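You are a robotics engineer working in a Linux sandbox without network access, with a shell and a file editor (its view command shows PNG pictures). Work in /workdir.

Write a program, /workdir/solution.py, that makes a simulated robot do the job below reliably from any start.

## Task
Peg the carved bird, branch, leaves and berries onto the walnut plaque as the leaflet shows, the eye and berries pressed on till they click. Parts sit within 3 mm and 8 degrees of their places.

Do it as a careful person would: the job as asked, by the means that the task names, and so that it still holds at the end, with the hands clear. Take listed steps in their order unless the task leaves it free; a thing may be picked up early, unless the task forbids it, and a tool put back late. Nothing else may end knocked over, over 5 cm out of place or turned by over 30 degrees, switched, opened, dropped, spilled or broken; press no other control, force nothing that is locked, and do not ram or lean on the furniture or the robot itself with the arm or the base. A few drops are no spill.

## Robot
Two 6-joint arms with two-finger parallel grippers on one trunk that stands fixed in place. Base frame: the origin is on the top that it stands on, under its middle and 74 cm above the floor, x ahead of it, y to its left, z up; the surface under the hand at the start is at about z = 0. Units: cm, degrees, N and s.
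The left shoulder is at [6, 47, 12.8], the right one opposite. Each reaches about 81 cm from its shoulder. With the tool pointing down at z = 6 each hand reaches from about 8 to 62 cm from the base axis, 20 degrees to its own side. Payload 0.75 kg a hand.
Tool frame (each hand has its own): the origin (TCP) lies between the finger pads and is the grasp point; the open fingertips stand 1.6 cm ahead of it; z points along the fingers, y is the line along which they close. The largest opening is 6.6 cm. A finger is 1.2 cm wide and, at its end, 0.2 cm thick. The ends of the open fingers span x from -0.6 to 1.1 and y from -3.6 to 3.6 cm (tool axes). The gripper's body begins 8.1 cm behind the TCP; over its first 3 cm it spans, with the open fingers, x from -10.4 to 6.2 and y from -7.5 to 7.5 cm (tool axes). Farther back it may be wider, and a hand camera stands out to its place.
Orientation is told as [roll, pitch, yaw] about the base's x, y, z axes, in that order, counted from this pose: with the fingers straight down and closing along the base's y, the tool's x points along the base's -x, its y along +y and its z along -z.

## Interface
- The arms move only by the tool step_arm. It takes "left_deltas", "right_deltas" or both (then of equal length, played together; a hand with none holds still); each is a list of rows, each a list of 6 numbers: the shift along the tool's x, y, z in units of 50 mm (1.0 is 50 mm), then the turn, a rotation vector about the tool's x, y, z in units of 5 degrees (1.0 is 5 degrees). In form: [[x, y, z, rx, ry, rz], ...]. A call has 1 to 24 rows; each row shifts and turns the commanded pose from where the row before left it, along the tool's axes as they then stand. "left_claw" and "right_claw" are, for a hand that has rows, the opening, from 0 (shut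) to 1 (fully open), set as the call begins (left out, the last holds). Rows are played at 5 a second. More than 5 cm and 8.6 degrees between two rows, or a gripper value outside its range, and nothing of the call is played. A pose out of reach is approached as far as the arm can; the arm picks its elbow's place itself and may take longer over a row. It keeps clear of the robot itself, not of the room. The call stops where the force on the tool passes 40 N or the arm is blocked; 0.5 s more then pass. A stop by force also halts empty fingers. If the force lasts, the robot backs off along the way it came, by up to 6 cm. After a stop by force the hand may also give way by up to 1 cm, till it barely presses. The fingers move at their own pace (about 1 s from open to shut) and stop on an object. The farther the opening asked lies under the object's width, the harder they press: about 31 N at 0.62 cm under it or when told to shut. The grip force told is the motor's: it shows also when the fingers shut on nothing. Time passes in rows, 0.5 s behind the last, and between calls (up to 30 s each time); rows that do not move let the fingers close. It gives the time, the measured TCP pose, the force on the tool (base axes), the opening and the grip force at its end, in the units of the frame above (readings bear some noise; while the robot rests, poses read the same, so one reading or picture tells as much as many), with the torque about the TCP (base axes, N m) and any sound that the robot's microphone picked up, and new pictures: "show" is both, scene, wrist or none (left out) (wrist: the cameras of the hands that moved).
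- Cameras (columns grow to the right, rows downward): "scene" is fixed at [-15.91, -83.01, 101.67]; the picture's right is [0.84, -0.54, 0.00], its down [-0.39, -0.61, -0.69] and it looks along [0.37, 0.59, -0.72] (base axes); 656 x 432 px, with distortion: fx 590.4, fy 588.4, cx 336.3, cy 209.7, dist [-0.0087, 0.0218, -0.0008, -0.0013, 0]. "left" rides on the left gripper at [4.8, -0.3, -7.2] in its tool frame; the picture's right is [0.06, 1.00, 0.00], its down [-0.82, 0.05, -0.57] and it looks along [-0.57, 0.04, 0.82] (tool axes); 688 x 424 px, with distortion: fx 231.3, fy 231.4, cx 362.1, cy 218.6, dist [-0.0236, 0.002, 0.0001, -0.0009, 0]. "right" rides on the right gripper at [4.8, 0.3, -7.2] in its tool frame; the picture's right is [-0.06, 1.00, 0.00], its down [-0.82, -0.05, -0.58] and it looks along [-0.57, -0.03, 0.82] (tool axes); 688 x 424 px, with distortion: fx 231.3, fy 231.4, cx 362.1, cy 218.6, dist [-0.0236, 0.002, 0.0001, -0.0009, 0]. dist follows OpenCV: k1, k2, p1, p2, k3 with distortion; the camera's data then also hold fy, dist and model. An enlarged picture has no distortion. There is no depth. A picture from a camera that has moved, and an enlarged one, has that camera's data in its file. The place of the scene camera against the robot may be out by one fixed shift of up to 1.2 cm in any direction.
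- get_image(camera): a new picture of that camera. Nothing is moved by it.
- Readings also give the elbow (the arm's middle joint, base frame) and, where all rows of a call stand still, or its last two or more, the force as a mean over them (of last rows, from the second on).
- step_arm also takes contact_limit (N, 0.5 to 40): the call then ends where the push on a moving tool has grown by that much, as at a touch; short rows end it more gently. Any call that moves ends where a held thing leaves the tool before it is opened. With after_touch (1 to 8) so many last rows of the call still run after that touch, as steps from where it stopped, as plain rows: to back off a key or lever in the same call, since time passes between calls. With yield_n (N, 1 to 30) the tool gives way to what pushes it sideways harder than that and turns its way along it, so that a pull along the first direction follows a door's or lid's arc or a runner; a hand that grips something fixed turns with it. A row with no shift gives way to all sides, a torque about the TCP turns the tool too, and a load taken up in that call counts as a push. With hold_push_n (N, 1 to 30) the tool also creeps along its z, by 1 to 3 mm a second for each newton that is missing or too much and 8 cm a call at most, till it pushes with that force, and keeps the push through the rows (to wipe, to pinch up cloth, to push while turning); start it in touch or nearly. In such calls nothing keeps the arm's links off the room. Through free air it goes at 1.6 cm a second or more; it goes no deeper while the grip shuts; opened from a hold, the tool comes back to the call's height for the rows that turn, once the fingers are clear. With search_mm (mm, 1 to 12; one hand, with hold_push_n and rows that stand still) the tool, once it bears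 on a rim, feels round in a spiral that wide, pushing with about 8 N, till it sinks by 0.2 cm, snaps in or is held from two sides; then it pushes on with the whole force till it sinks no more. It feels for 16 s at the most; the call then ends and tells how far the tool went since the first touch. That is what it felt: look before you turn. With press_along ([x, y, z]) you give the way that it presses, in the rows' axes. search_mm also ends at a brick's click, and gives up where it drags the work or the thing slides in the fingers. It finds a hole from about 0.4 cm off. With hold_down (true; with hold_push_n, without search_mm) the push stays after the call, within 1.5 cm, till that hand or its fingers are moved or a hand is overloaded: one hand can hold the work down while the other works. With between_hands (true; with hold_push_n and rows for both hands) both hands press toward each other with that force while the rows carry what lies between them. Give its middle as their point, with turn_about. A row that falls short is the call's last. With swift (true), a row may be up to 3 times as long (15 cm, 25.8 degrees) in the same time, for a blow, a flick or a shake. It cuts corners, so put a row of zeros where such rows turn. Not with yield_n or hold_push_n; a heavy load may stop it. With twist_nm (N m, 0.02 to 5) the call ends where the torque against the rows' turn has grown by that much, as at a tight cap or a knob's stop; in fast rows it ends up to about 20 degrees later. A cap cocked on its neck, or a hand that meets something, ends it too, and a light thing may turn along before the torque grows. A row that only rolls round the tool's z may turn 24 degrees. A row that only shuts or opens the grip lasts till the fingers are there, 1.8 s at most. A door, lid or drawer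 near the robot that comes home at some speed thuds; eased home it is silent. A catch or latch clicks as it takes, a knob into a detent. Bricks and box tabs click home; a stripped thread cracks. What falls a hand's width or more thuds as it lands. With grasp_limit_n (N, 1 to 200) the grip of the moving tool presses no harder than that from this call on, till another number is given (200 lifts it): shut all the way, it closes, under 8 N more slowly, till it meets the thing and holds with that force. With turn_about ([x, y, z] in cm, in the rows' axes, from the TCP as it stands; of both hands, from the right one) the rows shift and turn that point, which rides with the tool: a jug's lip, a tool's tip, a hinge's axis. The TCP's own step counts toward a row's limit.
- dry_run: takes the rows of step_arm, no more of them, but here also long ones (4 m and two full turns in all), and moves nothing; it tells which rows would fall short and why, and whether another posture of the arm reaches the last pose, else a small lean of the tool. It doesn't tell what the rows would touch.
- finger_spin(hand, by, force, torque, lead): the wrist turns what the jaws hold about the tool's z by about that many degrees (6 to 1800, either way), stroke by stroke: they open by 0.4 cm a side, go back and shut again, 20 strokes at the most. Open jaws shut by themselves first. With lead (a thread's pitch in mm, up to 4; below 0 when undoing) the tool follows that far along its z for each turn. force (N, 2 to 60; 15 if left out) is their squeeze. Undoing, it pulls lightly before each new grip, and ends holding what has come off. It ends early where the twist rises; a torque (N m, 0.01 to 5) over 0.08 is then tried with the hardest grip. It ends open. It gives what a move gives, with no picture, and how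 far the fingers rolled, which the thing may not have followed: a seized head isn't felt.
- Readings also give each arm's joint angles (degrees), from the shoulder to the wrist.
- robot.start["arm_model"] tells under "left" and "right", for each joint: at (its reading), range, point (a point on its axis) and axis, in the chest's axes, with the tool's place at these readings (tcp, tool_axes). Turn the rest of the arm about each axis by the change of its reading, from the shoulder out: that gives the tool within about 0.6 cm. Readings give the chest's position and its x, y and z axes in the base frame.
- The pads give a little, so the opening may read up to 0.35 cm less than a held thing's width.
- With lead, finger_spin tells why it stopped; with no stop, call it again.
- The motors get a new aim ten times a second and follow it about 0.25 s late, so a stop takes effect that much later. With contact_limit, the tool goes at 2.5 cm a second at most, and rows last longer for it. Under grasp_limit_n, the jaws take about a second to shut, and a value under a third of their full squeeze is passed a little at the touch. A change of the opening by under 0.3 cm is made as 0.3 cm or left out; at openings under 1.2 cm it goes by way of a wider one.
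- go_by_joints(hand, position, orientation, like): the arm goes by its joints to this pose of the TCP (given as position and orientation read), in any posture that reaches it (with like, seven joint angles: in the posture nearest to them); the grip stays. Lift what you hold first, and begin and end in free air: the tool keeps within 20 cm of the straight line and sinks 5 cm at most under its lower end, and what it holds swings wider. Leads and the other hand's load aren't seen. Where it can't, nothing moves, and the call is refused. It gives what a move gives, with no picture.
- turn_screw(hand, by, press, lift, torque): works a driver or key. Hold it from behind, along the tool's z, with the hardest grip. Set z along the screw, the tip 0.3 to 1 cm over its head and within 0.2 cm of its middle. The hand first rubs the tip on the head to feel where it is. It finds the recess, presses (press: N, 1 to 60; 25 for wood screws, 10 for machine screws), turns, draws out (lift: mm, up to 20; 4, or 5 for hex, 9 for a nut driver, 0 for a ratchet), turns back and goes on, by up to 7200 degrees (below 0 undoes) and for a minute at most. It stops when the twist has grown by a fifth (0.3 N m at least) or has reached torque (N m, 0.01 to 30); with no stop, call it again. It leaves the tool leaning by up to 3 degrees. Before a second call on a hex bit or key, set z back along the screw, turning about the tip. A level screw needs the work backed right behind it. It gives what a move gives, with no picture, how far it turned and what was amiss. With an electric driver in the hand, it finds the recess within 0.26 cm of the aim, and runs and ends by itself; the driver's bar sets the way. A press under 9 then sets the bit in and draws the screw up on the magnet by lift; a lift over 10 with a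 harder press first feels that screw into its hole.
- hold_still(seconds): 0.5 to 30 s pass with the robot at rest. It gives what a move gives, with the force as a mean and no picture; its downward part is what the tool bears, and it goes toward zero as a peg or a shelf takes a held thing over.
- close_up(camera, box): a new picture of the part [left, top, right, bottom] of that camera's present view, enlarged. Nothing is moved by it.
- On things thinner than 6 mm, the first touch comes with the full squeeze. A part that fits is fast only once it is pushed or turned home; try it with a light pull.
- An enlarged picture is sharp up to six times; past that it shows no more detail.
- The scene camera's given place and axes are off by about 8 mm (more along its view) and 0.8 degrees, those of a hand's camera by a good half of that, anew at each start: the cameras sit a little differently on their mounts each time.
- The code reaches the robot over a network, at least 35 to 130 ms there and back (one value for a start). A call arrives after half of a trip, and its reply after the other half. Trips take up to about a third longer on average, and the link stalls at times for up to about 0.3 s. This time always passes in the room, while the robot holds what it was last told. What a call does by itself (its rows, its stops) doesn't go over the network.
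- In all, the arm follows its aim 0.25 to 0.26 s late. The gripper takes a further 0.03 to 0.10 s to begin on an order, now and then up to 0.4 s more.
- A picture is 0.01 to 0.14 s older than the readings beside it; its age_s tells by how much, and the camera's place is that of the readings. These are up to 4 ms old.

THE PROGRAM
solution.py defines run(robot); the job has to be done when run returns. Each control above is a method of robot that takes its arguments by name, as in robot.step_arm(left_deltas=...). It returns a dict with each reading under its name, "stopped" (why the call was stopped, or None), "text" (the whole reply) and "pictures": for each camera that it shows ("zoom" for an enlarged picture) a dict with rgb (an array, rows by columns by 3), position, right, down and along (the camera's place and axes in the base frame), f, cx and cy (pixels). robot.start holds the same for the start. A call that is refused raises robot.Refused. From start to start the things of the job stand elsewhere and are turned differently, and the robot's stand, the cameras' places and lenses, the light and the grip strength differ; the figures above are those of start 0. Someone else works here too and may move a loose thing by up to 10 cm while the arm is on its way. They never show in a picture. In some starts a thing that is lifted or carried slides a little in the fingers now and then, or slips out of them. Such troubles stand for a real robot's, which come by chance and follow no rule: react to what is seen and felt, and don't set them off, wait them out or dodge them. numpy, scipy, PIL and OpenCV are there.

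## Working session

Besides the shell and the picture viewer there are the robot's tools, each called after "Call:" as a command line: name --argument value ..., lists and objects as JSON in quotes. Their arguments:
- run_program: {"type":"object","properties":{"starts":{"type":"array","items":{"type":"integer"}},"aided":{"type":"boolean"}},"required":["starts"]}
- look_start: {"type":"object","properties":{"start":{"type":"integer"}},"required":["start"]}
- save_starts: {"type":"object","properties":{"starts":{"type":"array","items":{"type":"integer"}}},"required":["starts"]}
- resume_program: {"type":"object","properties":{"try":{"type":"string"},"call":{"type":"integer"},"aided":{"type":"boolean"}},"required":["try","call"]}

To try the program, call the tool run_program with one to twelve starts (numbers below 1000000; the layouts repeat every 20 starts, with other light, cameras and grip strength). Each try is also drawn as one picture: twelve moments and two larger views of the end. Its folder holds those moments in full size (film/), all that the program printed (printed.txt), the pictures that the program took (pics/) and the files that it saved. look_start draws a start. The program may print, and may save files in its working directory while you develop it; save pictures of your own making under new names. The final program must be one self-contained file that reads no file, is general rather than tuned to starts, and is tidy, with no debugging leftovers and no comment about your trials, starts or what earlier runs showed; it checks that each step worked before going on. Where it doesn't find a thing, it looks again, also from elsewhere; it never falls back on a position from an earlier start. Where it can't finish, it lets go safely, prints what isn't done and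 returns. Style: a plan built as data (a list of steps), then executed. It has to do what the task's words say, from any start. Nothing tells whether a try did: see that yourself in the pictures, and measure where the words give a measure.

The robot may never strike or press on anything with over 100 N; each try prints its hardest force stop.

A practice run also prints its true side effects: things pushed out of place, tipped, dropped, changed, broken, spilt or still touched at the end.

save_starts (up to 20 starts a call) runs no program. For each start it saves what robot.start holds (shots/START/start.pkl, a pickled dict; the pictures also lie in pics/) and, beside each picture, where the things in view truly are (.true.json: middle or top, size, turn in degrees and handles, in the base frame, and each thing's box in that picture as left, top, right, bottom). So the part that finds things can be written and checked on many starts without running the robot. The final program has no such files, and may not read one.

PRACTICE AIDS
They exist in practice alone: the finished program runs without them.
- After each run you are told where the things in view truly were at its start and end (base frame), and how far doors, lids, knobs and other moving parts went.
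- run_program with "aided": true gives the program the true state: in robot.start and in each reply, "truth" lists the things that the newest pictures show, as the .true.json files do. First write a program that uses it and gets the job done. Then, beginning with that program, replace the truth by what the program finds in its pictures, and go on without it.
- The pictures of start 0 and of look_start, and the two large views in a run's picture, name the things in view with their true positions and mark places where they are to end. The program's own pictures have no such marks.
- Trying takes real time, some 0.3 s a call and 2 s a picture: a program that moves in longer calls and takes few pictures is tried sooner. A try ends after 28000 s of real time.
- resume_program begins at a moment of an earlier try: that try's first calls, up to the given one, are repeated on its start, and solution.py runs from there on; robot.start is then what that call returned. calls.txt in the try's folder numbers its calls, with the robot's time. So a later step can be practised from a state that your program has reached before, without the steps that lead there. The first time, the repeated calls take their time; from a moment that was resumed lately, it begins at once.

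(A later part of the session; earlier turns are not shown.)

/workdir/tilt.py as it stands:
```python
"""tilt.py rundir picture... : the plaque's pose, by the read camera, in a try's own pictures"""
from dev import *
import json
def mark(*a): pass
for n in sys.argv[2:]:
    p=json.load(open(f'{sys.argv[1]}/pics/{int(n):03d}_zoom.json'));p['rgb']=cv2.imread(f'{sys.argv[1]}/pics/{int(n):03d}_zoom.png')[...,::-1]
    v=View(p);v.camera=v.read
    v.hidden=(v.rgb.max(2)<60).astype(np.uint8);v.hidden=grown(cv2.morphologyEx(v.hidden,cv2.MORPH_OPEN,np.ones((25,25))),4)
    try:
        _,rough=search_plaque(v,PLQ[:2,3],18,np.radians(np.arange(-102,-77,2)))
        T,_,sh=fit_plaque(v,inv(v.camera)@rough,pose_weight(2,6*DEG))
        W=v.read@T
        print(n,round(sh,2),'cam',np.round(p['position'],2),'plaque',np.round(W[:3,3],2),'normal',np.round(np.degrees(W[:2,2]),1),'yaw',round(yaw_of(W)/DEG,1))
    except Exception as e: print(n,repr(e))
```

```bash
cd /workdir && cat src/55_servo.py; cat src/80_worker.py
```

```text
# How far each joint's aim lies from its angle while it turns down and while it turns up.
LAG = np.radians([[-0.17, -1.7, -0.5, -0.25, -0.2, -0.25], [0.17, 0.35, 0.5, 0.25, 0.3, 0.25]])
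# The torque, in N cm, that each joint gives for a radian between its aim and its angle.
STIFFNESS = np.array([4300, 26500, 22700, 1040, 3700, 1040])
STILL = [0.0] * 6
ROW_UNITS = np.repeat([5, 5 * DEG], 3)
WIDEST = 6.6
HARDEST_PUSH = 34


def approach(tool):
    """The steepest way up that slides along the pads."""
    return unit(UP - tool[2, 1] * tool[:3, 1])


class Arm:
    """One arm with its camera.  Poses are true ones: the readings corrected by self.errors."""

    def __init__(self, robot, side):
        self.robot, self.side, self.sign = robot, side, 1 if side == "left" else -1
        self.chain = Chain(robot.start, side)
        self.lens = robot.start["pictures"][side]
        self.mount = inv(read_tool(robot.start, side)) @ View(self.lens).read
        self.fingers = inv(self.mount)
        self.errors = np.zeros(15)
        self.mat = MAT_TONE
        self.clicks = 0
        self.note(robot.start)
        self.aim = self.q + LAG.mean(0)

    def note(self, reply):
        angles = np.radians(reply[self.side + "_joint angles"])[JOINTS]
        q = self.chain.inverse(read_tool(reply, self.side), angles)
        self.q = angles if q is None else q
        self.opening = reply[self.side + "_gripper_width"]
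        self.force = np.array(reply[self.side + "_contact_force"])
        self.listen(reply)
        self.reply = reply  #DEV
        odd(self, reply)  #DEV

    def listen(self, reply):
        """Count the catches that have taken, less those that have come out again."""
        for line in reply["text"].splitlines():
            if line.startswith("heard"):
                self.clicks += line.count("snap") + line.count("click") - line.count("pop")

    def camera_at(self, q, errors):
        return shift(*errors[6:9]) @ self.chain.forward(q + errors[:6]) @ self.mount @ from_twist(errors[9:])

    def tool_at(self, q):
        return self.camera_at(q, self.errors) @ self.fingers

    @property
    def tool(self):
        return self.tool_at(self.q)

    @property
    def camera(self):
        return self.camera_at(self.q, self.errors)

    def reading_for(self, tool):
        """The pose that the robot reads when the tool is truly at this one."""
        return shift(*-self.errors[6:9]) @ tool @ inv(self.mount @ from_twist(self.errors[9:]) @ self.fingers)

    def joints_for(self, tool):
        """The joint readings that bring the tool to this pose, or None where it is out of easy reach."""
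        q = self.chain.solve(self.reading_for(tool))
        return None if q is None else q - self.errors[:6]

    def rows_between(self, start, end, stride):
        """Rows for step_arm that lead the aim from these joint angles to those, each joint at an even pace."""
        count = 1
        while True:
            poses = [self.chain.forward(aim) for aim in np.linspace(start, end, count + 1)]
            steps = np.array([twist(inv(a) @ b) for a, b in zip(poses, poses[1:])])
            excess = (np.linalg.norm(steps.reshape(-1, 2, 3), axis=2) / [stride, 8 * DEG]).max()
            if excess <= 1:
                return (steps / ROW_UNITS).tolist()
            count = int(count * excess) + 1

    def play(self, aims, stride=4.0):
        """Lead the motors' aim through these joint angles."""
        rows = [row for a, b in zip([self.aim, *aims], aims) for row in self.rows_between(a, b, stride)]
        rows += [STILL] * (len(rows) > 1)
        for first in range(0, len(rows), 24):
            reply = self.robot.step_arm(**{self.side + "_deltas": rows[first:first + 24]})
            self.note(reply)
            if reply["stopped"] or "out of reach" in reply["text"]:
                log('STOP', [l for l in reply['text'].splitlines() if 'reach' in l], np.round(self.q / DEG), np.round(np.array(aims) / DEG).tolist())  #DEV
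                self.aim = self.q
                raise Setback(f"the arm was stopped ({reply['stopped'] or 'out of reach'})")
        self.aim = aims[-1]

    def travel(self, path, stride=4.0):
        """Go through these joint angles, aiming beyond each by what the joints' friction holds back."""
        self.play([q + np.where(end > start, LAG[1], LAG[0])
                   for start, end in zip([self.q, *path], path) for q in (start, end)], stride)

    def go(self, tool, stride=4.0):
        """Go straight to a pose; one that is close by need not be within easy reach."""
        q = self.joints_for(tool)
        if q is None:
            q = self.chain.inverse(self.reading_for(tool), self.q)
            if q is None or abs(q - self.q).max() > 25 * DEG:
                raise Setback("a pose is out of reach")
            q -= self.errors[:6]
        self.travel([q], stride)

    def nudge(self, offset, rotation=(0, 0, 0)):
        """Shift and turn the aim a little, in the base's axes."""
        T = self.chain.forward(self.aim)
        aim = self.chain.inverse(pose(turn(rotation) @ T[:3, :3], T[:3, 3] + offset), self.aim)
        if aim is None:
            raise Setback("a pose is out of reach")
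        self.play([aim], 1.0)

    def miss(self, goal, point, down=0.0):
        """How far a point of the tool is from the line on which the fingers come down to goal."""
        error = apply(goal, point) - apply(self.tool, point)
        way = approach(goal)
        return error[:2] + way[:2] / way[2] * max(0.0, -error[2] - down)

    def steer(self, goal, point, down, slack=0.0):
        """One short step that lowers the aim and draws a point of the tool to within slack of its line."""
        error = self.miss(goal, point, down)
        error *= max(0.0, 1 - slack / (np.linalg.norm(error) + 1e-9))
        askew = turn_vector(goal[:3, :3] @ self.tool[:3, :3].T)
        trace(self, 'steer', apply(goal, point) - apply(self.tool, point), goal)  #DEV
        self.nudge([*np.clip(0.7 * error, -0.4, 0.4), -down], 0.5 * askew * (np.linalg.norm(askew) > 1.2 * DEG))

    def centre(self, goal, point, tolerance):
        """Bring a point of the tool straight over its place."""
        for _ in range(10):
            if np.linalg.norm(self.miss(goal, point)) < tolerance:
                break
            self.steer(goal, point, 0)

    def height_over(self, goal, point):
        return (apply(self.tool, point) - apply(goal, point))[2]

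    def lower(self, goal, point, until, push, slack=0.0):
        """Go down until the point is so high over its place, or the hand pushes so hard; gives the height left."""
        free, clicks = np.clip(self.force[2], 4, 8), self.clicks
        for _ in range(40):
            before = self.height_over(goal, point)
            if before < until + 0.08 or self.force[2] > free + push or self.clicks > clicks:
                break
            self.steer(goal, point, np.clip(0.4 * (before - until), 0.18, 0.25 if slack else 0.6), slack)
            if before - self.height_over(goal, point) > 0.08:
                free = np.clip(self.force[2], 2, 8)
        return self.height_over(goal, point)

    def lean(self, aim):
        """Change the push on what the hand bears on; tells whether it went without a stop, which ends the push."""
        try:
            self.play([aim], 1.0)
        except Setback:
            return False
        return True

    def bear_down(self, point, pushes):
        """Press straight down with a point of the tool, harder and harder, until a catch takes or the point slips off.

        Each joint gives just its torque for the force, so the hand yields sideways and does not cock the part.
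        """
        clicks, start = self.clicks, apply(self.tool, point)
        lag = np.where(np.arange(6) == 1, LAG[1], LAG.mean(0))
        for push in pushes:
            _, axes, points = self.chain.frames(self.q + self.errors[:6])
            torques = np.cross(axes, apply(self.tool, point) - self.errors[6:9] - points) @ (-push * UP)
            stopped = not self.lean(self.q + lag + torques / STIFFNESS)
            log('  bear', push, np.round(apply(self.tool, point), 2), self.force, self.clicks - clicks)  #DEV
            slipped = np.hypot(*(apply(self.tool, point) - start)[:2]) > 0.45
            if stopped or slipped or self.clicks > clicks or self.force[2] > HARDEST_PUSH:
                break

    def ease(self):
        """Take back most of the push, without moving and without pulling."""
        self.lean(0.35 * self.aim + 0.65 * (self.q + LAG.mean(0)))

    def set_opening(self, opening, squeeze=None):
        """Open or shut the fingers; a squeeze that is given holds from now on."""
        order = {self.side + "_deltas": [STILL], self.side + "_claw": float(np.clip(opening / WIDEST, 0, 1))}
        self.note(self.robot.step_arm(**order, **{"grasp_limit_n": squeeze} if squeeze else {}))

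    def look(self, points=None, margin=0.0):
        """An enlarged picture of the part of the view that holds these points."""
        camera = self.camera
        height, width = self.lens["rgb"].shape[:2]
        box = np.array([60, 0, width - 28, height - 64])
        if points is not None:
            X = apply(inv(camera), points)
            depth = np.maximum(X[:, 2:], 1)
            pixels = X[:, :2] / depth * self.lens["f"] + [self.lens["cx"], self.lens["cy"]]
            spare = margin * self.lens["f"] / depth
            size = np.array([width, height])
            low, high = np.clip((pixels - spare).min(0), 0, size), np.clip((pixels + spare).max(0), 0, size)
            half = size / 2 * np.clip(((high - low) / size).max(), 1 / 6, 1)
            middle = np.clip((low + high) / 2, half, size - half)
            box = np.r_[middle - half, middle + half]
        reply = self.robot.close_up(camera=self.side, box=np.rint(box).astype(int).tolist())
        self.listen(reply)
        view = View(reply["pictures"]["zoom"])
        view.camera, view.mat = camera, self.mat
        view.hidden = finger_mask(view, self.fingers, self.opening)
        keep(self, view, reply)  #DEV
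        return view


# ------------------------------------------------------------------------- moving and looking

# Where the camera looks to find the parts, for the left hand: x, y in the plaque's frame, distance and hand yaw.
SURVEYS = [
    [(-6, 15, 25, 0)] + [(-21, y, 29, 0) for y in (18, 6.5, -4.5, -15.5)],
    [(x, y, 24, 0) for x, ys in ((-8, (-13, -1, 10, 17)), (-36, (21, 9, -3, -14))) for y in ys],
    [(x, y, 26, -60) for x, ys in ((-30, (-14, 2, 18)), (-17, (16, 0, -16)), (-4, (-12, 2, 15))) for y in ys],
]
GLANCE = unit([0.45, 0, -1])     # a slanted line of sight, which keeps the sheen off a bead's flat face


class Worker:
    """Both arms at the bench.  One works at a time while the other rests."""

    def __init__(self, arms, bench):
        self.arms, self.bench = arms, bench
        self.busy, self.hold = None, None

    @property
    def clicks(self):
        return sum(arm.clicks for arm in self.arms)

    def use(self, arm):
        if self.busy not in (None, arm):
            self.fly(self.busy, rest_pose(self.busy))
        self.busy = arm

    def fly(self, arm, goal, load=(), without=None):
        """Go up, across and down to a pose, no higher than is needed to stay clear; load rides with the tool."""
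        heights = self.bench.heights(without)
        points, needs = hand_hull(arm.opening)
        hull = np.r_[points, np.reshape(load, (-1, 3))], np.r_[needs, np.zeros(len(load))]
        end = arm.joints_for(goal)
        if end is None:
            raise Setback("a pose is out of reach")
        routes = []
        for level, back in product((0, 8, 10.5, 14, 20, 26), (0, 5, 10, 16)):
            ends = [shift(0, 0, max(0, level - T[2, 3])) @ T for T in (arm.tool, goal)]
            inward = [shift(*back * unit([20 - T[0, 3], 30 * arm.sign - T[1, 3], 0])) @ T for T in ends]
            path = [arm.joints_for(T) for T in (ends[0], *inward, ends[1])]
            path = [arm.q if path[0] is None else path[0], *(q for q in path[1:] if q is not None), end]
            across = path[:-1] if len(path) > 2 and ends[1][2, 3] > goal[2, 3] else path
            room = min(room_below(heights, arm.tool_at(q), hull) for a, b in zip(across, across[1:])
                       for q in np.linspace(a, b, 2 + int(abs(a - b).max() / (3 * DEG))))
            routes.append((min(room, 1.5), -len(routes), path))
            if room >= 1.5:
                break
        room, _, path = max(routes)
        if room < 1.5: log('tight route', room)  #DEV
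        arm.travel([q for before, q in zip([arm.q, *path], path) if abs(q - before).max() > 0.3 * DEG] or [end])

    def face(self, arm, target, distance, yaw=None, way=-UP):
        """Bring the camera over a point, looking about this way, with the fingers beside the line of sight."""
        heights, hull, options = self.bench.heights(), hand_hull(WIDEST), []
        for turned, pitch in product(np.radians(np.arange(-180, 180, 15)), np.radians([10, 0, -10, -20, -30])):
            tool = hand_pose((0, 0, 0), turned, pitch)
            sight = tool[:3, :3] @ unit([-0.15, 0, 1])
            tool[:3, 3] = target - distance * sight - (tool @ inv(arm.fingers))[:3, 3]
            q = arm.joints_for(tool)
            if q is not None and room_below(heights, tool, hull) > 2:
                swing = abs(q[5] - arm.q[5]) / (120 * DEG) if yaw is None else abs(wrap(turned - yaw)) / (10 * DEG)
                options.append(((np.arccos(sight @ way) / (14 * DEG)) ** 2 + swing, len(options), tool))
        if options:
            self.use(arm)
            self.fly(arm, min(options)[2])
        return bool(options)

    def facing(self, target, distance, way=-UP):
        """Bring the nearest camera that can get there over a point; gives its arm, or None."""
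        return next((arm for arm in self.arms_for(target) if self.face(arm, target, distance, way=way)), None)

    def look(self, arm, points=None, margin=0.0):
        """A picture, with the mat's tone measured in it where the mat is in view."""
        view = arm.look(points, margin)
        height, width = view.hidden.shape
        pixels = np.stack(np.meshgrid(np.arange(4, width, 8), np.arange(4, height, 8)), -1)
        local = apply(inv(self.bench.plaque), view.ground(pixels, MAT_TOP))
        tones = view.tones[4::8, 4::8][view.shows(pixels) & within(local, BOARD, -1) & ~within(local, PLAQUE, 1)]
        tones = tones[(abs(tones - MAT_TONE) < [0.1, 0.15, 0.8]).all(1)]
        if len(tones) > 150:
            view.mat = arm.mat = np.median(tones, 0)
        view.s['mat'] = view.mat  #DEV
        return view

    def spot_parts(self, views, kinds, on_plaque):
        """What seem to be loose parts of these kinds in these views, the likeliest first."""
        bench, found, parts = self.bench, [], []
        for view in views:
            eye = view.camera[:2, 3]
            overhead = Overhead(view, bench, eye - 27, eye + 27, MAT_TOP + 1.1, 6, on_plaque)
            for kind in set(kinds):
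                for score, middle, rotation in overhead.spot(kind, 0, kinds.count(kind) + 1):
                    middle = view.toward(middle, bench.floor(view.toward(middle, PLAQUE_TOP)) + 1.1) - 0.3 * UP
                    found.append(Part(kind, pose(rotation, middle) @ shift(*-kind.shape.middle), score))
        for part in sorted(found, key=lambda part: -part.score):
            rivals = [other for other in parts if other.kind is part.kind or other.score > 1.3 * part.score]
            if part.score > 0.2 and not any(other.overlaps(part) for other in rivals):
                parts.append(part)
        return parts

    def wide_look(self, arm, target, distance, yaw=None):
        """The views, one or none, of the bench around this point."""
        if not self.face(arm, target, distance, yaw):
            return []
        return [self.look(arm, [target], 0.62 * distance)]

    def survey(self, sweep):
        """Look over the whole bench, and note where parts seem to lie."""
        TAG[0] = 'survey'  #DEV
        bench, views = self.bench, []
        for arm in sorted(self.arms, key=lambda arm: arm is not self.busy):
            for x, y, distance, yaw in SURVEYS[sweep]:
                target = apply(bench.plaque, [x * arm.sign, y, MAT_TOP - PLAQUE_TOP])
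                views += self.wide_look(arm, target, distance, yaw * arm.sign * DEG)
        if not bench.loose and not bench.placed:
            bench.note_bystanders(views)
        bench.loose = self.spot_parts(views, bench.missing(), bool(sweep or bench.placed))
        log('survey', sweep, np.round(bench.leaflet), len(bench.duster), '; '.join(f'{p.kind.name} {p.middle[0]:.0f},{p.middle[1]:.0f} {p.score:.2f}' for p in bench.loose))  #DEV

    def arms_for(self, point):
        return sorted(self.arms, key=lambda arm: -arm.sign * point[1] - 6 * (arm is self.busy))

    def search_around(self, kind, point):
        """Look for a part that has gone from this point; what is new there is tried first."""
        TAG[0] = 'around'  #DEV
        views = next(filter(None, (self.wide_look(arm, point, 27) for arm in self.arms_for(point))), [])
        for part in self.spot_parts(views, [kind] * 3, True):
            if not any(other.kind is kind and other.overlaps(part) for other in self.bench.loose):
                part.urgent = part.score > 0.35
                self.bench.loose.append(part)
                log('around', where(kind, part.pose), part.score)  #DEV

    def inspect(self, part):
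        """Look closely at what seems to be a part; tells whether it is one, and sets its pose."""
        TAG[0] = 'inspect'  #DEV
        bench, kind = self.bench, part.kind
        size, best = kind.shape.size[0], 0.6
        for distance, span, way in ((14, 1.5, -UP), (17, 3, GLANCE if kind.round else -UP)):
            arm = self.facing(part.middle, distance + 0.6 * size, way)
            if arm is None:
                break
            view = self.look(arm, [part.middle], 0.5 * size + span)
            score, T = read_part(view, part, span, bench)
            log('inspect', score, where(kind, T))  #DEV
            mark(view, kind, inv(view.camera) @ T); view.s['expected'] = part.pose  #DEV
            if score > best:
                best, part.pose, part.score = score, T, 1.0
            if 0.25 < score < 0.8:
                bench.unclear.append(Part(kind, T))
            elif score >= 0.8 or not kind.round:
                break
        if best <= 0.6:
            return False
        bench.note_seen(part)
        return self.see_holes(part) if kind.bar and on_side(kind, part.pose) else True

    def see_holes(self, part):
        """Look slantwise at each face of a bar that is on its side; tells whether one has holes, and sets its pose."""
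        kind, middle = part.kind, part.middle
        for T in (part.pose, about(middle, np.pi * UP) @ part.pose):
            arm = self.facing(middle, 18, unit(0.7 * T[:3, 2] - UP))
            if arm is None:
                continue
            view = self.look(arm, [middle], 0.5 * kind.shape.size[0] + 1)
            guesses = [about(middle, pitch * DEG * T[:3, 2]) @ T for pitch in (-3, 0, 3, 177, 180, 183)]
            fits = [fit_part(view, kind, inv(view.camera) @ guess, ON_SIDE, FAR_REACHES) for guess in guesses]
            seen, score = max(fits, key=lambda fit: fit[1])
            log('holes?', np.array([fit[1] for fit in fits]), hole_contrast(view, kind, seen), where(kind, view.camera @ seen))  #DEV
            mark(view, kind, seen)  #DEV
            if score > 0.45 and (hole_contrast(view, kind, seen) or 0) > 0.2:
                part.pose = view.camera @ seen
                return True
        return False

    def find(self, kind):
        """A loose part of this kind, freshly seen."""
        for sweep in (None, *range(len(SURVEYS))):
            if sweep is not None:
                self.survey(sweep)
            for _ in range(5):
                candidates = [part for part in self.bench.loose if part.kind is kind]
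                if not candidates:
                    break
                part = max(candidates, key=lambda part: (part.urgent, part.score))
                if self.inspect(part):
                    return part
                self.bench.loose.remove(part)
                if sweep is None and part.score > 0.6:
                    self.search_around(kind, part.middle)
        raise Failure(f"no loose {kind.name} was found")

    def track(self, arm, kind, T, steady, loose, covered=()):
        """See a part anew that should be at about this pose; gives its pose, a score and the view."""
        view = self.look(arm, apply(T, kind.shape.corners), 0.6)
        for other in covered:
            view.hidden |= grown(other.kind.shape.mask(view, inv(view.camera) @ other.pose), 3)
        seen, score = follow_part(view, kind, inv(view.camera) @ T, steady, loose)
        mark(view, kind, seen, inv(view.camera) @ T)  #DEV
        log('track', kind.name, score, tw(inv(T) @ view.camera @ seen))  #DEV
        return view.camera @ seen, score, view

    def locate_plaque(self, arm, hold=None):
        """The plaque's pose as this arm sees it from where it stands."""
        bench, view = self.bench, self.look(arm)
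        if hold:
            view.hidden |= grown(hold.kind.shape.mask(view, arm.fingers @ hold.pose), 4)
        T, share = fit_assembly(view, inv(view.camera) @ bench.plaque, bench.placed)
        mark(view, 'plaque', T)  #DEV
        log('plaque', share, tw(inv(bench.plaque) @ view.camera @ T))  #DEV
        bench.plaque_lost = share < 0.4
        if bench.plaque_lost:
            raise Setback("the plaque was not seen")
        plaque = view.camera @ T
        if np.linalg.norm(plaque[:2, 3] - bench.plaque[:2, 3]) > 0.2:
            bench.plaque = flat_pose(*plaque[:2, 3], PLAQUE_TOP, yaw_of(plaque))
        return plaque

    def find_plaque(self):
        """Find the plaque anew from well above, in case the board has moved."""
        TAG[0] = 'replaque'  #DEV
        bench = self.bench
        for arm, distance in product(self.arms_for(bench.plaque[:3, 3]), (22, 28)):
            if self.face(arm, bench.plaque[:3, 3], distance):
                view = self.look(arm)
                yaws = yaw_of(bench.plaque) + np.radians(np.arange(-30, 31, 2))
                _, rough = search_plaque(view, bench.plaque[:2, 3], 26, yaws)
                for guess in (bench.plaque, flat_pose(*view.toward(rough[:3, 3], PLAQUE_TOP), yaw_of(rough))):
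                    T, share = fit_assembly(view, inv(view.camera) @ guess, bench.placed)
                    log('find plaque', share, tw(inv(bench.plaque) @ view.camera @ T))  #DEV
                    if share > 0.45:
                        T = view.camera @ T
                        bench.plaque, bench.plaque_lost = flat_pose(*T[:2, 3], PLAQUE_TOP, yaw_of(T)), False
                        return
        raise Failure("the plaque is not to be found")
```

```bash
cd /workdir && cmp solution.py final_v5.py && sed -i 's/PLQ\[:2,3\],6,/PLQ[:2,3],18,/' tilt.py && python tilt.py runs/057_start132 150 153 174 202 259 262 887; grep -n "def fit_plaque" -A40 src/*.py | cut -c1-170; grep -n "def fit_assembly" -A25 src/*.py | cut -c1-170
```

```text
150 0.54 cam [32.64 -0.27 14.92] plaque [32.26  0.36  3.09] normal [2.4 1.3] yaw -88.0
153 0.58 cam [32.63 -0.25 13.23] plaque [32.33  0.4   3.1 ] normal [2.4 1.3] yaw -87.9
174 0.54 cam [31.59 -0.69 13.93] plaque [32.24  0.44  2.99] normal [2.4 1.3] yaw -87.9
202 0.54 cam [32.52 -0.23 13.63] plaque [32.09  0.35  3.69] normal [5.6 1.5] yaw -88.8
259 0.44 cam [30.49 -1.36 15.23] plaque [32.31 -0.4   3.82] normal [4.5 1.2] yaw -89.0
262 0.35 cam [30.49 -1.3  14.14] plaque [32.38 -0.36  3.87] normal [4.5 1.1] yaw -88.9
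887 0.19 cam [32.76 -0.22 23.38] plaque [32.49 -0.49  3.31] normal [ 1.2 -0.4] yaw -91.2
src/30_view.py:178:def fit_plaque(view, T, weight, reaches=(0.6, 0.5, 0.35, 0.2, 0.12, 0.1)):
src/30_view.py-179-    """Refine the bare plaque's pose in the camera's frame; gives it, its information and the share of lines found."""
src/30_view.py-180-    samples, prior = line_samples(plaque_lines()), T
src/30_view.py-181-    for reach in reaches:
src/30_view.py-182-        matches, count = match_lines(view, T, samples, reach)
src/30_view.py-183-        T, information = solve_pose(view, T, matches, prior, weight, max(1, 0.5 * reach * view.f / T[2, 3]))
src/30_view.py-184-    return T, information, (abs(matches.errors(view, T)) < 1).sum() / max(count, 100)
src/44_track.py:223:def fit_assembly(view, T, placed):
src/44_track.py-224-    """Refine the plaque's pose in the camera's frame by its inlay and its parts; also gives the share found."""
src/44_track.py-225-    samples, prior, hidden = line_samples(plaque_lines(placed)), T, view.hidden
src/44_track.py-226-    for reach in (0.4, 0.3, 0.2, 0.12, 0.1):
src/44_track.py-227-        masks = {name: grown(part.kind.shape.mask(view, T @ part.pose), 2) for name, part in placed.items()}
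src/44_track.py-228-        lines, count = match_lines(view, T, samples, reach, np.max([hidden, *masks.values()], 0))
src/44_track.py-229-        groups = [lines]
src/44_track.py-230-        for name, part in placed.items():
src/44_track.py-231-            if masks[name].any():
src/44_track.py-232-                view.hidden = np.max([hidden] + [mask for other, mask in masks.items() if other != name], 0)
src/44_track.py-233-                matches, outline = match_edges(view, part.kind, T @ part.pose, reach)
src/44_track.py-234-                groups.append(Matches(apply(part.pose, matches.points)[outline], matches.pixels[outline],
src/44_track.py-235-                                      matches.normals[outline], 2 * matches.sigmas[outline]))
src/44_track.py-236-                count += outline.sum()
src/44_track.py-237-        view.hidden = hidden
src/44_track.py-238-        matches = Matches.join(groups)
src/44_track.py-239-        T, _ = solve_pose(view, T, matches, prior, pose_weight(0.2, 0.3 * DEG, 0.6 * DEG),
src/44_track.py-240-                          max(1, 0.4 * reach * view.f / np.linalg.norm(T[:3, 3])))
src/44_track.py-241-    view.dev = matches  #DEV
src/44_track.py-242-    return T, ((abs(matches.errors(view, T)) < 1.2) & np.isfinite(matches.sigmas)).sum() / max(count, 40)
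```

```bash
cd /workdir && grep -n "^PLAN" -A22 src/*.py | cut -c1-190; grep -h "entered" runs/*/printed.txt runs/*/log.txt 2>/dev/null | head -3; ls runs/040_* | head -20; cat lg.sh
```

```text
src/42_kinds.py:64:PLAN = [
src/42_kinds.py-65-    Step("branch", BRANCH, BRANCH_PLACE),
src/42_kinds.py-66-    Step("tail", TAIL, TAIL_PLACE),
src/42_kinds.py-67-    Step("body", BODY, BODY_PLACE),
src/42_kinds.py-68-    Step("wing", WING, on_body(*WING_PEG) @ shift(*-np.array(WING_HOLE), 0) @ WING_PLACE, peg=0.7, on="body"),
src/42_kinds.py-69-    Step("eye", EYE, on_body(-1.718, 6.343), peg=0.5, on="body", click=True),
src/42_kinds.py-70-    *[Step(f"leaf {i + 1}", LEAF, flat_pose(x, y, 0, yaw * DEG)) for i, (x, y, yaw) in enumerate(LEAF_PLACES)],
src/42_kinds.py-71-    *[Step(f"berry {i + 1}", BERRY, shift(x, y, 0), click=True)
src/42_kinds.py-72-      for i, (x, y) in enumerate([(-5.058, -6.785), (4.697, 1.224), (5.387, -2.185)])],
src/42_kinds.py-73-]
src/42_kinds.py-74-CATCHES = [step for step in PLAN if step.click]
[139 s39 204s] entered body 0.07 [-0.7  1.2 -0.7] [  2.8 -15.3  12.1]
[122 s46 188s] entered branch 0.5 [-0.6  0.6 -5. ] [ 2.4 -1.7  5.8]
[167 s55 228s] entered tail 0.3 [ 0.1 -0.4 -3. ] [-7.9 18.5  0. ]
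calls.txt
film
film.png
pics
printed.txt
solution.py
#!/bin/bash
# lg.sh run start : the notable lines of a log
f=$(ls /workdir/runs/$(printf %03d $1)_start$2/log.txt)
awk '/ fingers | steer |REPLY None \[.heard: snap.\]|\] DONE/ {next}
/\] track / {if ($6+0>0.62) next}
/\] plaque / {if ($5+0>0.55) next}
/\] inspect / {if ($5+0>0.8 && $NF+0<5) next}
/\] MOVE/ {if (/final/) next}
/\] gripped/ {if (!/[ \[-][3-9]\.[0-9].*mm/ && ($7-$5<0.25) && ($5-$7<0.1)) next}
/\] seat / {if (!/[ \[-][2-9]\.[0-9]?[] ]/) next}
/\] entered/ {if (/\(0, 0, 0\) -?0\.[01]/) next}
/\] pushed/ {if ($NF==1) next}
/ bear / {if ($NF!=1 || $5+0<14) next}
{print}' $f | sed 's/  */ /g' | cut -c1-${3:-130}; tail -1 $f | cut -c1-40
```

```bash
cd /workdir && python - <<'E'
import glob,re,collections
rows=[]
for f in sorted(glob.glob('runs/0*/log.txt')):
    L=open(f).read().splitlines()
    for i,l in enumerate(L):
        m=re.search(r'entered (\w+(?: \d)?) \(([^)]*)\) (-?[\d.]+)',l)
        if m:
            nxt=next((x for x in L[i+1:i+40] if '] plaque ' in x),'')
            rows.append((f.split('/')[1],m[1],m[2],float(m[3]),l,nxt))
print(len(rows))
h=collections.Counter((r[1].split()[0] in('eye','berry'),round(r[3],1)) for r in rows)
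for k in sorted(h): print(k,h[k])
for r in rows:
    if r[1].split()[0] not in('eye','berry') and r[3]>=0.25: print(r[0],re.sub(' +',' ',r[4].split('entered')[1])[:70],'|',re.sub(' +',' ',r[5].split('plaque')[-1])[:70])
E
grep -n "peg:" -B3 -A3 src/42_kinds.py
```

```text
605
(False, -0.4) 1
(False, -0.3) 3
(False, -0.2) 10
(False, -0.1) 110
(False, -0.0) 188
(False, 0.1) 43
(False, 0.2) 13
(False, 0.3) 4
(False, 0.4) 3
(False, 0.5) 6
(False, 0.6) 4
(False, 0.7) 4
(False, 0.8) 11
(False, 0.9) 6
(False, 1.1) 1
(False, 1.2) 1
(True, -0.4) 1
(True, -0.3) 1
(True, -0.2) 4
(True, -0.1) 53
(True, -0.0) 62
(True, 0.1) 23
(True, 0.2) 8
(True, 0.3) 6
(True, 0.4) 4
(True, 0.5) 3
(True, 0.6) 13
(True, 0.7) 17
(True, 0.8) 2
026_start0  tail (0, 0, 0) 0.79 [-1.3 0.9 -7.9] [ 0.9 -1.8 14.8] |  0.84 [0.8 0.5 0.2]mm [-0. 0.1 0.2]deg
026_start0  wing (0, 0, 0) 0.52 [-0.8 -0.1 -5.2] [ 8.8 -11.7 13.5] |  0.86 [ 0.7 0.5 -0.1]mm [0.3 0.1 0.1]deg
026_start12  wing (0, 0, 0) 0.54 [-0.2 0.5 -5.4] [ 10. -14.4 14.4] |  0.82 [-0.4 0.8 0.2]mm [-0. -0. -0.2]deg
026_start7  branch (0, 0, 0) 0.78 [-0.9 -1.7 -7.8] [ 1.3 -1.9 16.2] |  1.0 [ 1.3 -0.7 -0.1]mm [ 0. -0. 0.5]deg
026_start7  branch (0, 0, 0) 0.82 [-1.2 -1.1 -8.2] [-1.3 -3.8 16.6] |  0.99 [ 0.8 -0.4 -0.2]mm [ 0. -0.1 0.4]deg
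026_start7  tail (0, 0, 0) 0.88 [-1.1 0.9 -8.8] [ 4.9 -12. 14.3] |  0.91 [ 0.1 -0.3 -0.1]mm [-0.2 -0.1 0.6]deg
028_start14  leaf 2 (0, 0, 0) 1.08 [ 0.1 0. -10.8] [-14.3 -29.3 -5.2] |  0.81 [ 1. -0.4 0.9]mm [-0.1 -0.1 0.2]deg
028_start14  leaf 2 (0, 0, 0) 1.22 [ 0. 0.2 -12.2] [-14.5 -30.6 -3.3] |  0.78 [ 0.9 -0.7 0.9]mm [-0. 0. -0.1]deg
028_start2  wing (0, 0, 0) 0.54 [-0.1 0.8 -5.4] [ 11.3 -17.3 14.2] |  0.85 [ 0.9 0.5 -0.1]mm [-0. -0. 0.1]deg
028_start5  leaf 5 (0, 0, 0) 0.5 [-0.1 -0.3 -5. ] [ 2.7 1.9 15.8] |  0.8 [-0.3 0.5 0.9]mm [-0.1 -0.1 -0.2]deg
028_start9  tail (0, 0, 0) 0.88 [-1. 0.8 -8.8] [ 3.1 -7.8 14.9] |  0.92 [1. 0.5 0.4]mm [-0.1 -0.1 0.1]deg
028_start9  body (0, 0, 0) 0.87 [-0.6 0.8 -8.7] [ 7.8 -12.1 15.5] |  0.88 [0.7 0.1 0.1]mm [0. 0. 0.]deg
034_start8  leaf 5 (0, 0, 0) 0.69 [-1.3 -1.9 -6.9] [-4.4 -8.2 11.7] |  0.94 [ 0.6 -0.3 0.3]mm [ 0. 0.1 -0.5]deg
034_start8  leaf 5 (0, 0, 0) 0.61 [-1.8 -2.1 -6.1] [-3.8 -5.7 10.6] |  0.96 [ 1.3 -0.4 -0.9]mm [-0. 0.1 -0.3]deg
035_start20  tail (0, 0, 0) 0.83 [-0.6 0.2 -8.3] [-2.3 5.2 13.2] |  0.73 [-0.6 -0. -0. ]mm [0.2 0.1 0.1]deg
035_start20  leaf 2 (0, 0, 0) 0.83 [-1.6 -1.5 -8.3] [-6.5 -9. 10.5] |  0.92 [-0.2 -0.3 0.3]mm [0.1 0.2 0. ]deg
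035_start22  tail (0, 0, 0) 0.62 [ 1.8 1.1 -6.2] [-1.8 4.8 13. ] |  0.9 [ 1.1 0.7 -0.5]mm [-0.4 -0.3 0.2]deg
035_start22  tail (0, 0, 0) 0.46 [ 1.2 -0.1 -4.6] [-9.3 20.7 11. ] |  0.91 [ 1. 1.3 -0.1]mm [-0.2 -0.2 0.1]deg
035_start22  tail (0, 0, 0) 0.71 [-0.7 -0.1 -7.1] [ 0.4 1.7 17.6] |  0.77 [-0.5 -0.1 0.3]mm [-0.1 -0.1 -0.2]deg
035_start25  leaf 4 (0, 0, 0) 0.29 [ 0.4 0.4 -2.9] [-3.2 -2.9 5.2] |  0.9 [ 1.1 -0.5 -0.1]mm [-0.1 0. -0. ]deg
035_start27  tail (0, 0, 0) 0.86 [-0.6 1.7 -8.6] [-2.8 6.5 12.9] |  0.93 [ 0.5 -0.3 0.3]mm [-0.1 -0. 0.1]deg
035_start27  body (0, 0, 0) 0.4 [ 0. 0.3 -4. ] [-14.1 17.5 12. ] |  0.94 [ 0.6 -0.5 0.1]mm [0.1 0.1 0. ]deg
035_start38  body (0, 0, 0) 0.87 [-0. 1. -8.7] [-7.5 13.3 11.4] |  0.96 [-1.1 -0.7 0.2]mm [ 0.2 -0. -0.2]deg
036_start47  body (0, 0, 0) 0.4 [-0.5 0.5 -4. ] [-7.5 8.8 12.8] |  0.94 [-0.3 0.1 -0.1]mm [ 0.1 -0.1 0. ]deg
036_start50  tail (0, 0, 0) 0.29 [ 0.2 -0.6 -2.9] [ 6.2 -11.7 17.6] |  0.83 [-0.4 -0.3 -0.4]mm [-0. -0. 0.1]deg
036_start55  leaf 4 (0, 0, 0) 0.84 [-0.6 -0.6 -8.4] [ 1.4 0.2 14.1] |  0.92 [-0.1 -0.1 -0. ]mm [ 0.2 -0. 0.1]deg
036_start58  tail (0, 0, 0) 0.85 [-1. 1.7 -8.5] [-6.9 14.6 10. ] |  0.93 [-1.4 -0.5 -0. ]mm [ 0.1 -0. 0.1]deg
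050_start111  wing (0, 0, 0) 0.59 [-1. 1.9 -5.9] [-11.3 16.6 8.4] |  0.96 [ 0.4 -0.3 -0.2]mm [ 0.2 -0. 0.1]deg
050_start117  tail (0, 0, 0) 0.83 [ 1. 1.8 -8.3] [-2. 4.4 13.6] |  0.92 [-0.3 -0.3 0.1]mm [ 0. -0.1 0.1]deg
050_start117  body (0, 0, 0) 0.89 [-0.6 2.1 -8.9] [-3.9 6.2 12.7] |  0.95 [-0.5 -0.1 0.1]mm [ 0.2 0.1 -0. ]deg
050_start119  branch (0, 0, 0) 0.7 [-0.7 -0.3 -7. ] [ 5.3 -9.7 16.7] |  0.96 [ 0. -0.3 -0.3]mm [ 0.2 0. -0.1]deg
050_start119  body (0, 0, 0) 0.4 [-0. -0.8 -4. ] [-2.5 7. 3.4] |  0.91 [ 0.1 -1. -0.2]mm [0.2 0.1 0.4]deg
050_start119  leaf 5 (0, 0, 0) 0.78 [-0.9 -2. -7.8] [ -9.2 -17.1 19. ] |  0.91 [-1.2 -0.5 -0. ]mm [-0. 0.3 -0.2]deg
053_start111  wing (0, 0, 0) 0.52 [-0.6 -0.4 -5.2] [-11.6 -18.4 12.1] |  0.92 [ 0.4 0.1 -0.1]mm [0.2 0.1 0.3]deg
053_start111  leaf 4 (0, 0, 0) 0.31 [ 0.7 -1. -3.1] [1.3 2.7 8.6] |  0.94 [0.2 0.1 0.4]mm [0.2 0.1 0.3]deg
053_start114  leaf 3 (0, 0, 0) 0.85 [-0.8 -1.7 -8.5] [-11.8 -15. 13.4] |  0.82 [-1.1 -0.7 0.3]mm [-0.1 -0. 0.2]deg
053_start114  leaf 5 (0, 0, 0) 0.68 [-1.1 -1.3 -6.8] [-5.7 -5.8 13.8] |  0.92 [-0.3 -0.1 -0.4]mm [-0. 0.1 -0.2]deg
053_start116  tail (0, 0, 0) 0.3 [-0.4 -1.4 -3. ] [-0.8 4.7 10.1] |  0.92 [-0.7 -0.2 0.3]mm [-0.1 -0.2 -0.4]deg
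053_start117  leaf 5 (0, 0, 0) 0.61 [-1.1 -2.4 -6.1] [ 1.9 1.4 14.1] |  0.9 [-0.6 -0.9 -0.7]mm [-0.2 0.2 0.1]deg
053_start117  leaf 5 (0, 0, 0) 0.85 [-1.1 -1.3 -8.5] [-1.4 -1.2 10.9] |  0.92 [-0.1 -0.8 0.1]mm [-0.2 0.3 0. ]deg
52-    name: str
53-    kind: Kind
54-    place: np.ndarray
55:    peg: float = 0.9     # height of its peg
56-    on: str = None
57-    click: bool = False
58-
```

```bash
cd /workdir && cat build.sh e11.py && ./build.sh devtools.py e11.py && wc -l solution.py
```

```text
#!/bin/bash
# build.sh [extra files] : concatenates src into solution.py
cd /workdir; cat src/*.py "$@" > solution.py
_run=run
def run(robot):
    try: _run(robot)
    finally: dump(robot)
2285 solution.py
```

Call:
run_program --starts '[132]'

```text
start 132: the program ran to its end; ended at 837 s after 747 calls; force stops 0; side effects: none; picture: runs/058_start132/film.png
truly, at the start (base frame, cm): carved branch middle [49.1, -19.2, 2.0], turned -85.0 degrees; carved bird body middle [28.0, 21.4, 2.4], turned -171.0 degrees; carved tail middle [30.7, 31.8, 2.0], turned -15.0 degrees; carved wing middle [47.7, 35.1, 1.9], turned -13.0 degrees; carved leaf middle [18.8, -9.3, 0.8], turned -85.0 degrees; carved leaf middle [24.7, -29.5, 2.0], turned -98.0 degrees; carved leaf middle [15.8, -24.2, 0.8], turned 50.0 degrees; carved leaf middle [23.7, -17.3, 2.0], turned -121.0 degrees; carved leaf middle [32.8, -20.8, 2.0], turned 28.0 degrees; eye bead middle [38.1, 19.0, 1.7], turned 167.0 degrees; wooden berry middle [47.0, -6.6, 2.0], turned -108.0 degrees; wooden berry middle [45.6, -33.1, 2.0], turned -56.0 degrees; wooden berry middle [33.0, -26.8, 2.0], turned 85.0 degrees; walnut plaque middle [32.7, 0.0, 2.6], turned -90.0 degrees; bird plaque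 project board middle [36.2, 0.0, 1.0], turned -90.0 degrees; duster middle [28.5, -44.2, 1.9], its own corners [[37.2, -44.5, 0.1], [25.9, -50.6, 0.1], [28.7, -39.4, 0.1], [34.9, -42.9, 3.6]], 17% lying open
truly, at the end (base frame, cm): carved branch middle [28.9, 5.5, 3.8], turned -90.0 degrees; carved bird body middle [35.5, 0.9, 4.2], turned -89.0 degrees; carved tail middle [28.2, -2.4, 3.8], turned -90.0 degrees; carved wing middle [34.1, -0.4, 5.3], turned -90.0 degrees; carved leaf middle [27.7, -9.3, 3.8], turned -125.0 degrees; carved leaf middle [38.1, -6.3, 3.8], turned -40.0 degrees; carved leaf middle [33.7, -9.5, 3.8], turned -80.0 degrees; carved leaf middle [37.7, 8.4, 3.8], turned 40.0 degrees; carved leaf middle [32.7, 8.0, 3.8], turned 70.0 degrees; eye bead middle [39.0, 1.7, 5.1], turned 80.0 degrees; wooden berry middle [33.9, -4.7, 3.8], turned -30.0 degrees; wooden berry middle [30.5, -5.4, 3.8], turned 0.0 degrees; wooden berry middle [25.9, 5.0, 3.8], turned -73.0 degrees; duster middle [28.5, -44.2, 1.9], its own corners [[37.2, -44.5, 0.1], [25.9, -50.6, 0.1], [28.7, -39.4, 0.1], [34.9, -42.9, 3.6]], 17% lying open; walnut plaque middle [32.7, 0.0, 2.6], turned -90.0 degrees; bird plaque project board middle [36.2, 0.0, 1.0], turned -90.0 degrees
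Setback with the branch: the part was not seen clearly from the hand.
All parts are on the plaque.
```

```bash
cd /workdir && cat e16.py cal_from.py; grep -n "entered\|bear" runs/058_start132/log.txt | sed 's/  */ /g' | head -12; cat src/90_run.py
```

```text
class Proxy:
    def __init__(self,robot,start): self._r=robot;self.start=start
    def __getattr__(self,n): return getattr(self._r,n)
def run(robot):
    C=pickle.load(open('/workdir/cal_resume.pkl','rb'));px=Proxy(robot,C['start'])
    arms=[Arm(px,s) for s in('left','right')]
    now=robot.hold_still(seconds=0.5)
    for a in arms:
        a.errors,a.fingers,a.mat=C[a.side];a.note(now);a.aim=a.q+LAG.mean(0)
    worker=Worker(arms,Bench(C['plaque']));worker.busy=arms[0];b=worker.bench
    try:
        worker.survey(0)
        for s in PLAN[:4]: b.placed[s.name]=Part(s.kind,b.place_of(s))
        fit_step(worker,PLAN[4])
        worker.use(None)
    except (Failure,Setback) as e: print(e)
    finally: dump(px)
"""cal_from.py rundir start : refits a dev try's calibration from its shots into cal_resume.pkl"""
from dev import *
import dev
dev.odd=lambda *a:None
shots,_=pickle.load(open(sys.argv[1]+'/shots.pkl','rb'))
class R: start=pickle.load(open(f'shots/{sys.argv[2]}/start.pkl','rb'))
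out={}
for side in('left','right'):
    a=Arm(R,side);ss=[s for s in shots if s['hand']==side and s['tag'] in('survey','inspect','over','peg')][:25]
    f=lambda x:np.concatenate([1e-3*x]+[twist(inv(s['camera'])@a.camera_at(s['q'],x*ERROR_SPREAD))*[1,1,1,20,20,20] for s in ss])
    r=least_squares(f,np.zeros(15));print(side,len(ss),abs(r.fun[15:]).max())
    out[side]=(r.x*ERROR_SPREAD,ss[-1]['fingers'],ss[-1]['mat'])
s=[s for s in shots if s['fits'] and s['fits'][0][0]=='plaque' and s['tag']=='peg'][-1];T=s['camera']@s['fits'][0][1]
out['plaque']=flat_pose(*T[:2,3],PLAQUE_TOP,yaw_of(T));out['start']=R.start
pickle.dump(out,open('/workdir/cal_resume.pkl','wb'))
18:[107 s35 161s] bear 4 [29.16 5.94 3.04] [-4.3 -9.1 11.3] 0
19:[108 s35 162s] bear 8 [29.16 5.92 2.99] [-6.3 -9.6 11.8] 0
20:[108 s35 162s] entered branch (0, 0, 0) -0.0 [-0.4 -1.2 0. ] [-6.3 -9.6 11.8]
34:[144 s44 199s] bear 4 [28.08 -1.84 3.66] [-4.8 8.9 1.6] 0
35:[145 s44 200s] bear 8 [28. -1.75 3.04] [ 3.6 -8.2 8.8] 0
36:[145 s44 200s] entered tail (0, 0, 0) -0.01 [ 0.2 -0.8 0.1] [ 3.6 -8.2 8.8]
50:[188 s53 240s] bear 4 [35.29 1.28 2.99] [-9.9 15.1 3.9] 0
51:[189 s53 241s] bear 8 [35.29 1.27 2.98] [ 1.9 -2.2 14.2] 0
52:[189 s53 241s] entered body (0, 0, 0) -0.04 [ 0.1 -0.3 0.4] [ 1.9 -2.2 14.2]
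66:[237 s62 287s] bear 4 [34.46 0.14 4.58] [-11.9 19.8 3.8] 0
67:[238 s62 288s] bear 8 [34.46 0.14 4.57] [-9.3 13.3 10.2] 0
68:[238 s62 288s] entered wing (0, 0, 0) -0.07 [-0. -0. 0.7] [-9.3 13.3 10.2]


def still_seated(worker, step):
    """Look once more at a part that was placed, and from a second side where the first view is in doubt."""
    bench = worker.bench
    place = bench.place_of(step)
    for target, distance in ((bench.plaque, 21), (bench.plaque @ place, 16), (bench.plaque @ place, 13)):
        if any(worker.face(arm, target[:3, 3], distance) for arm in worker.arms_for(target[:3, 3])):
            error = seat_error(worker, step, place)
            if error is not None and np.hypot(*error[:2]) < 0.25 and (step.kind.round or abs(error[5]) < ASKEW):
                return True
    return False


def review(worker):
    """Check the finished plaque: press home what has popped out, and strike off what no longer sits in its place."""
    for _ in range(3):
        try:
            if worker.bench.plaque_lost:
                worker.find_plaque()
            for step in CATCHES:
                if worker.clicks < len(CATCHES):
                    press(worker, step, worker.bench.plaque @ worker.bench.place_of(step))
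            doubtful = [step for step in PLAN if not step.click or worker.clicks < len(CATCHES)]
            for step in [step for step in doubtful if not still_seated(worker, step)]:
                log('UNSEATED', step.name)  #DEV
                del worker.bench.placed[step.name]
            return
        except Setback as setback:
            log('SETBACK', setback)  #DEV
            print(f"Setback while checking the plaque: {setback}.")
            recover(worker)
    raise Failure("the finished plaque could not be checked")


def stand_clear(worker):
    """Lay down what is still held, and take the busy hand back to its rest."""
    try:
        if worker.hold:
            recover(worker)
    except Failure:
        worker.busy.set_opening(WIDEST)
    try:
        worker.use(None)
    except Setback:
        print("A hand could not go back to its rest.")


def run(robot):
    arms = [Arm(robot, side) for side in ("left", "right")]
    worker = Worker(arms, None)
    try:
        worker.bench = Bench(calibrate(arms))
        for _ in range(3):
            for step in PLAN:
                if step.name not in worker.bench.placed:
                    fit_step(worker, step)
            review(worker)
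            if len(worker.bench.placed) == len(PLAN):
                break
        if worker.clicks < len(CATCHES):
            raise Failure("the eye or a berry has not clicked home")
    except (Failure, Setback, robot.Refused) as trouble:
        print(f"Stopped: {trouble}.")
    stand_clear(worker)
    undone = [step.name for step in PLAN if not worker.bench or step.name not in worker.bench.placed]
    print("Not done: " + ", ".join(undone) + "." if undone else "All parts are on the plaque.")
```

```bash
cd /workdir && ls shots/132 2>/dev/null; sed -n 126,150p runs/057_start132/calls.txt | tr '\n' ';'; cat devtools.py | head -80
```

```text
126 185.3 s close_up;127 188.4 s step_arm;128 188.4 s close_up;129 188.6 s close_up;130 190.0 s step_arm;131 190.0 s close_up;132 190.2 s close_up;133 191.0 s step_arm;134 191.8 s step_arm;135 192.6 s step_arm;136 193.3 s step_arm;137 194.1 s step_arm;138 194.8 s step_arm;139 195.6 s step_arm;140 196.3 s step_arm;141 197.1 s step_arm;142 197.8 s step_arm;143 198.6 s step_arm;144 199.3 s step_arm;145 200.1 s step_arm;146 200.9 s step_arm;147 201.6 s step_arm;148 202.8 s step_arm;149 204.5 s step_arm;150 204.6 s close_up;import pickle,sys
np.set_printoptions(precision=2,suppress=True,linewidth=200)
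SHOTS=[];TAG=[''];EXTRA={};VERBOSE=0;TRACE=0;CALLS=[0];NOW=[0]
def keep(arm,view,reply):
    CALLS[0]+=1
    p=dict(reply['pictures']['zoom']);p['rgb']=cv2.imencode('.png',p['rgb'][...,::-1])[1]
    p.update(tag=TAG[0],hand=arm.side,camera=view.camera,fingers=arm.fingers,opening=arm.opening,truth=reply.get('truth'),q=arm.q,extra=dict(EXTRA),mat=arm.mat,call=CALLS[0],fits=[])
    view.s=p;SHOTS.append(p)
def dump(robot,**k): pickle.dump((SHOTS,dict({k:v for k,v in robot.start.items() if k!='pictures'},**k)),open('shots.pkl','wb'))
LOG=open('log.txt','w')
def log(*a): print(f'[{CALLS[0]} s{len(SHOTS)-1} {NOW[0]:.0f}s]',*[round(float(x),2) if isinstance(x,(float,np.floating)) else x for x in a],file=LOG,flush=True)
def odd(arm,reply):
    CALLS[0]+=1;NOW[0]=reply['time_s']
    ls=[l for l in reply['text'].split('\n') if l and not l.startswith(('left','right','chest','time_s','hardest','stops so','stopped in'))]
    if (ls or reply.get('stopped')) and reply['time_s']>0: log('REPLY',reply.get('stopped'),ls,np.round(arm.q/DEG) if reply.get('stopped') else '')
def trace(arm,what,error,goal=None):
    if TRACE: log('  ',what,np.round(error*10,1),'' if goal is None else np.round(turn_vector(goal[:3,:3]@arm.tool[:3,:3].T)/DEG,1),arm.force,'lag',np.round((arm.aim-arm.q)/DEG,1))
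def tw(T): x=twist(T);return f'{np.round(x[:3]*10,1)}mm {np.round(x[3:]/DEG,1)}deg'
def where(kind,T): return f'{kind.name} at {np.round(apply(T,kind.shape.middle),1)} yaw {np.arctan2(T[1,0],T[0,0])/DEG:.0f} tilt {tilt_of(T)/DEG:.0f}'
def mark(view,kind,T,prior=None): view.s["prior"]=prior;view.s['fits'].append((kind if isinstance(kind,str) else kind.name,T))
```

Call:
save_starts --starts '[132]'

```text
shots/132: start.pkl, pics/000_scene.true.json, pics/000_right.true.json, pics/000_left.true.json
```

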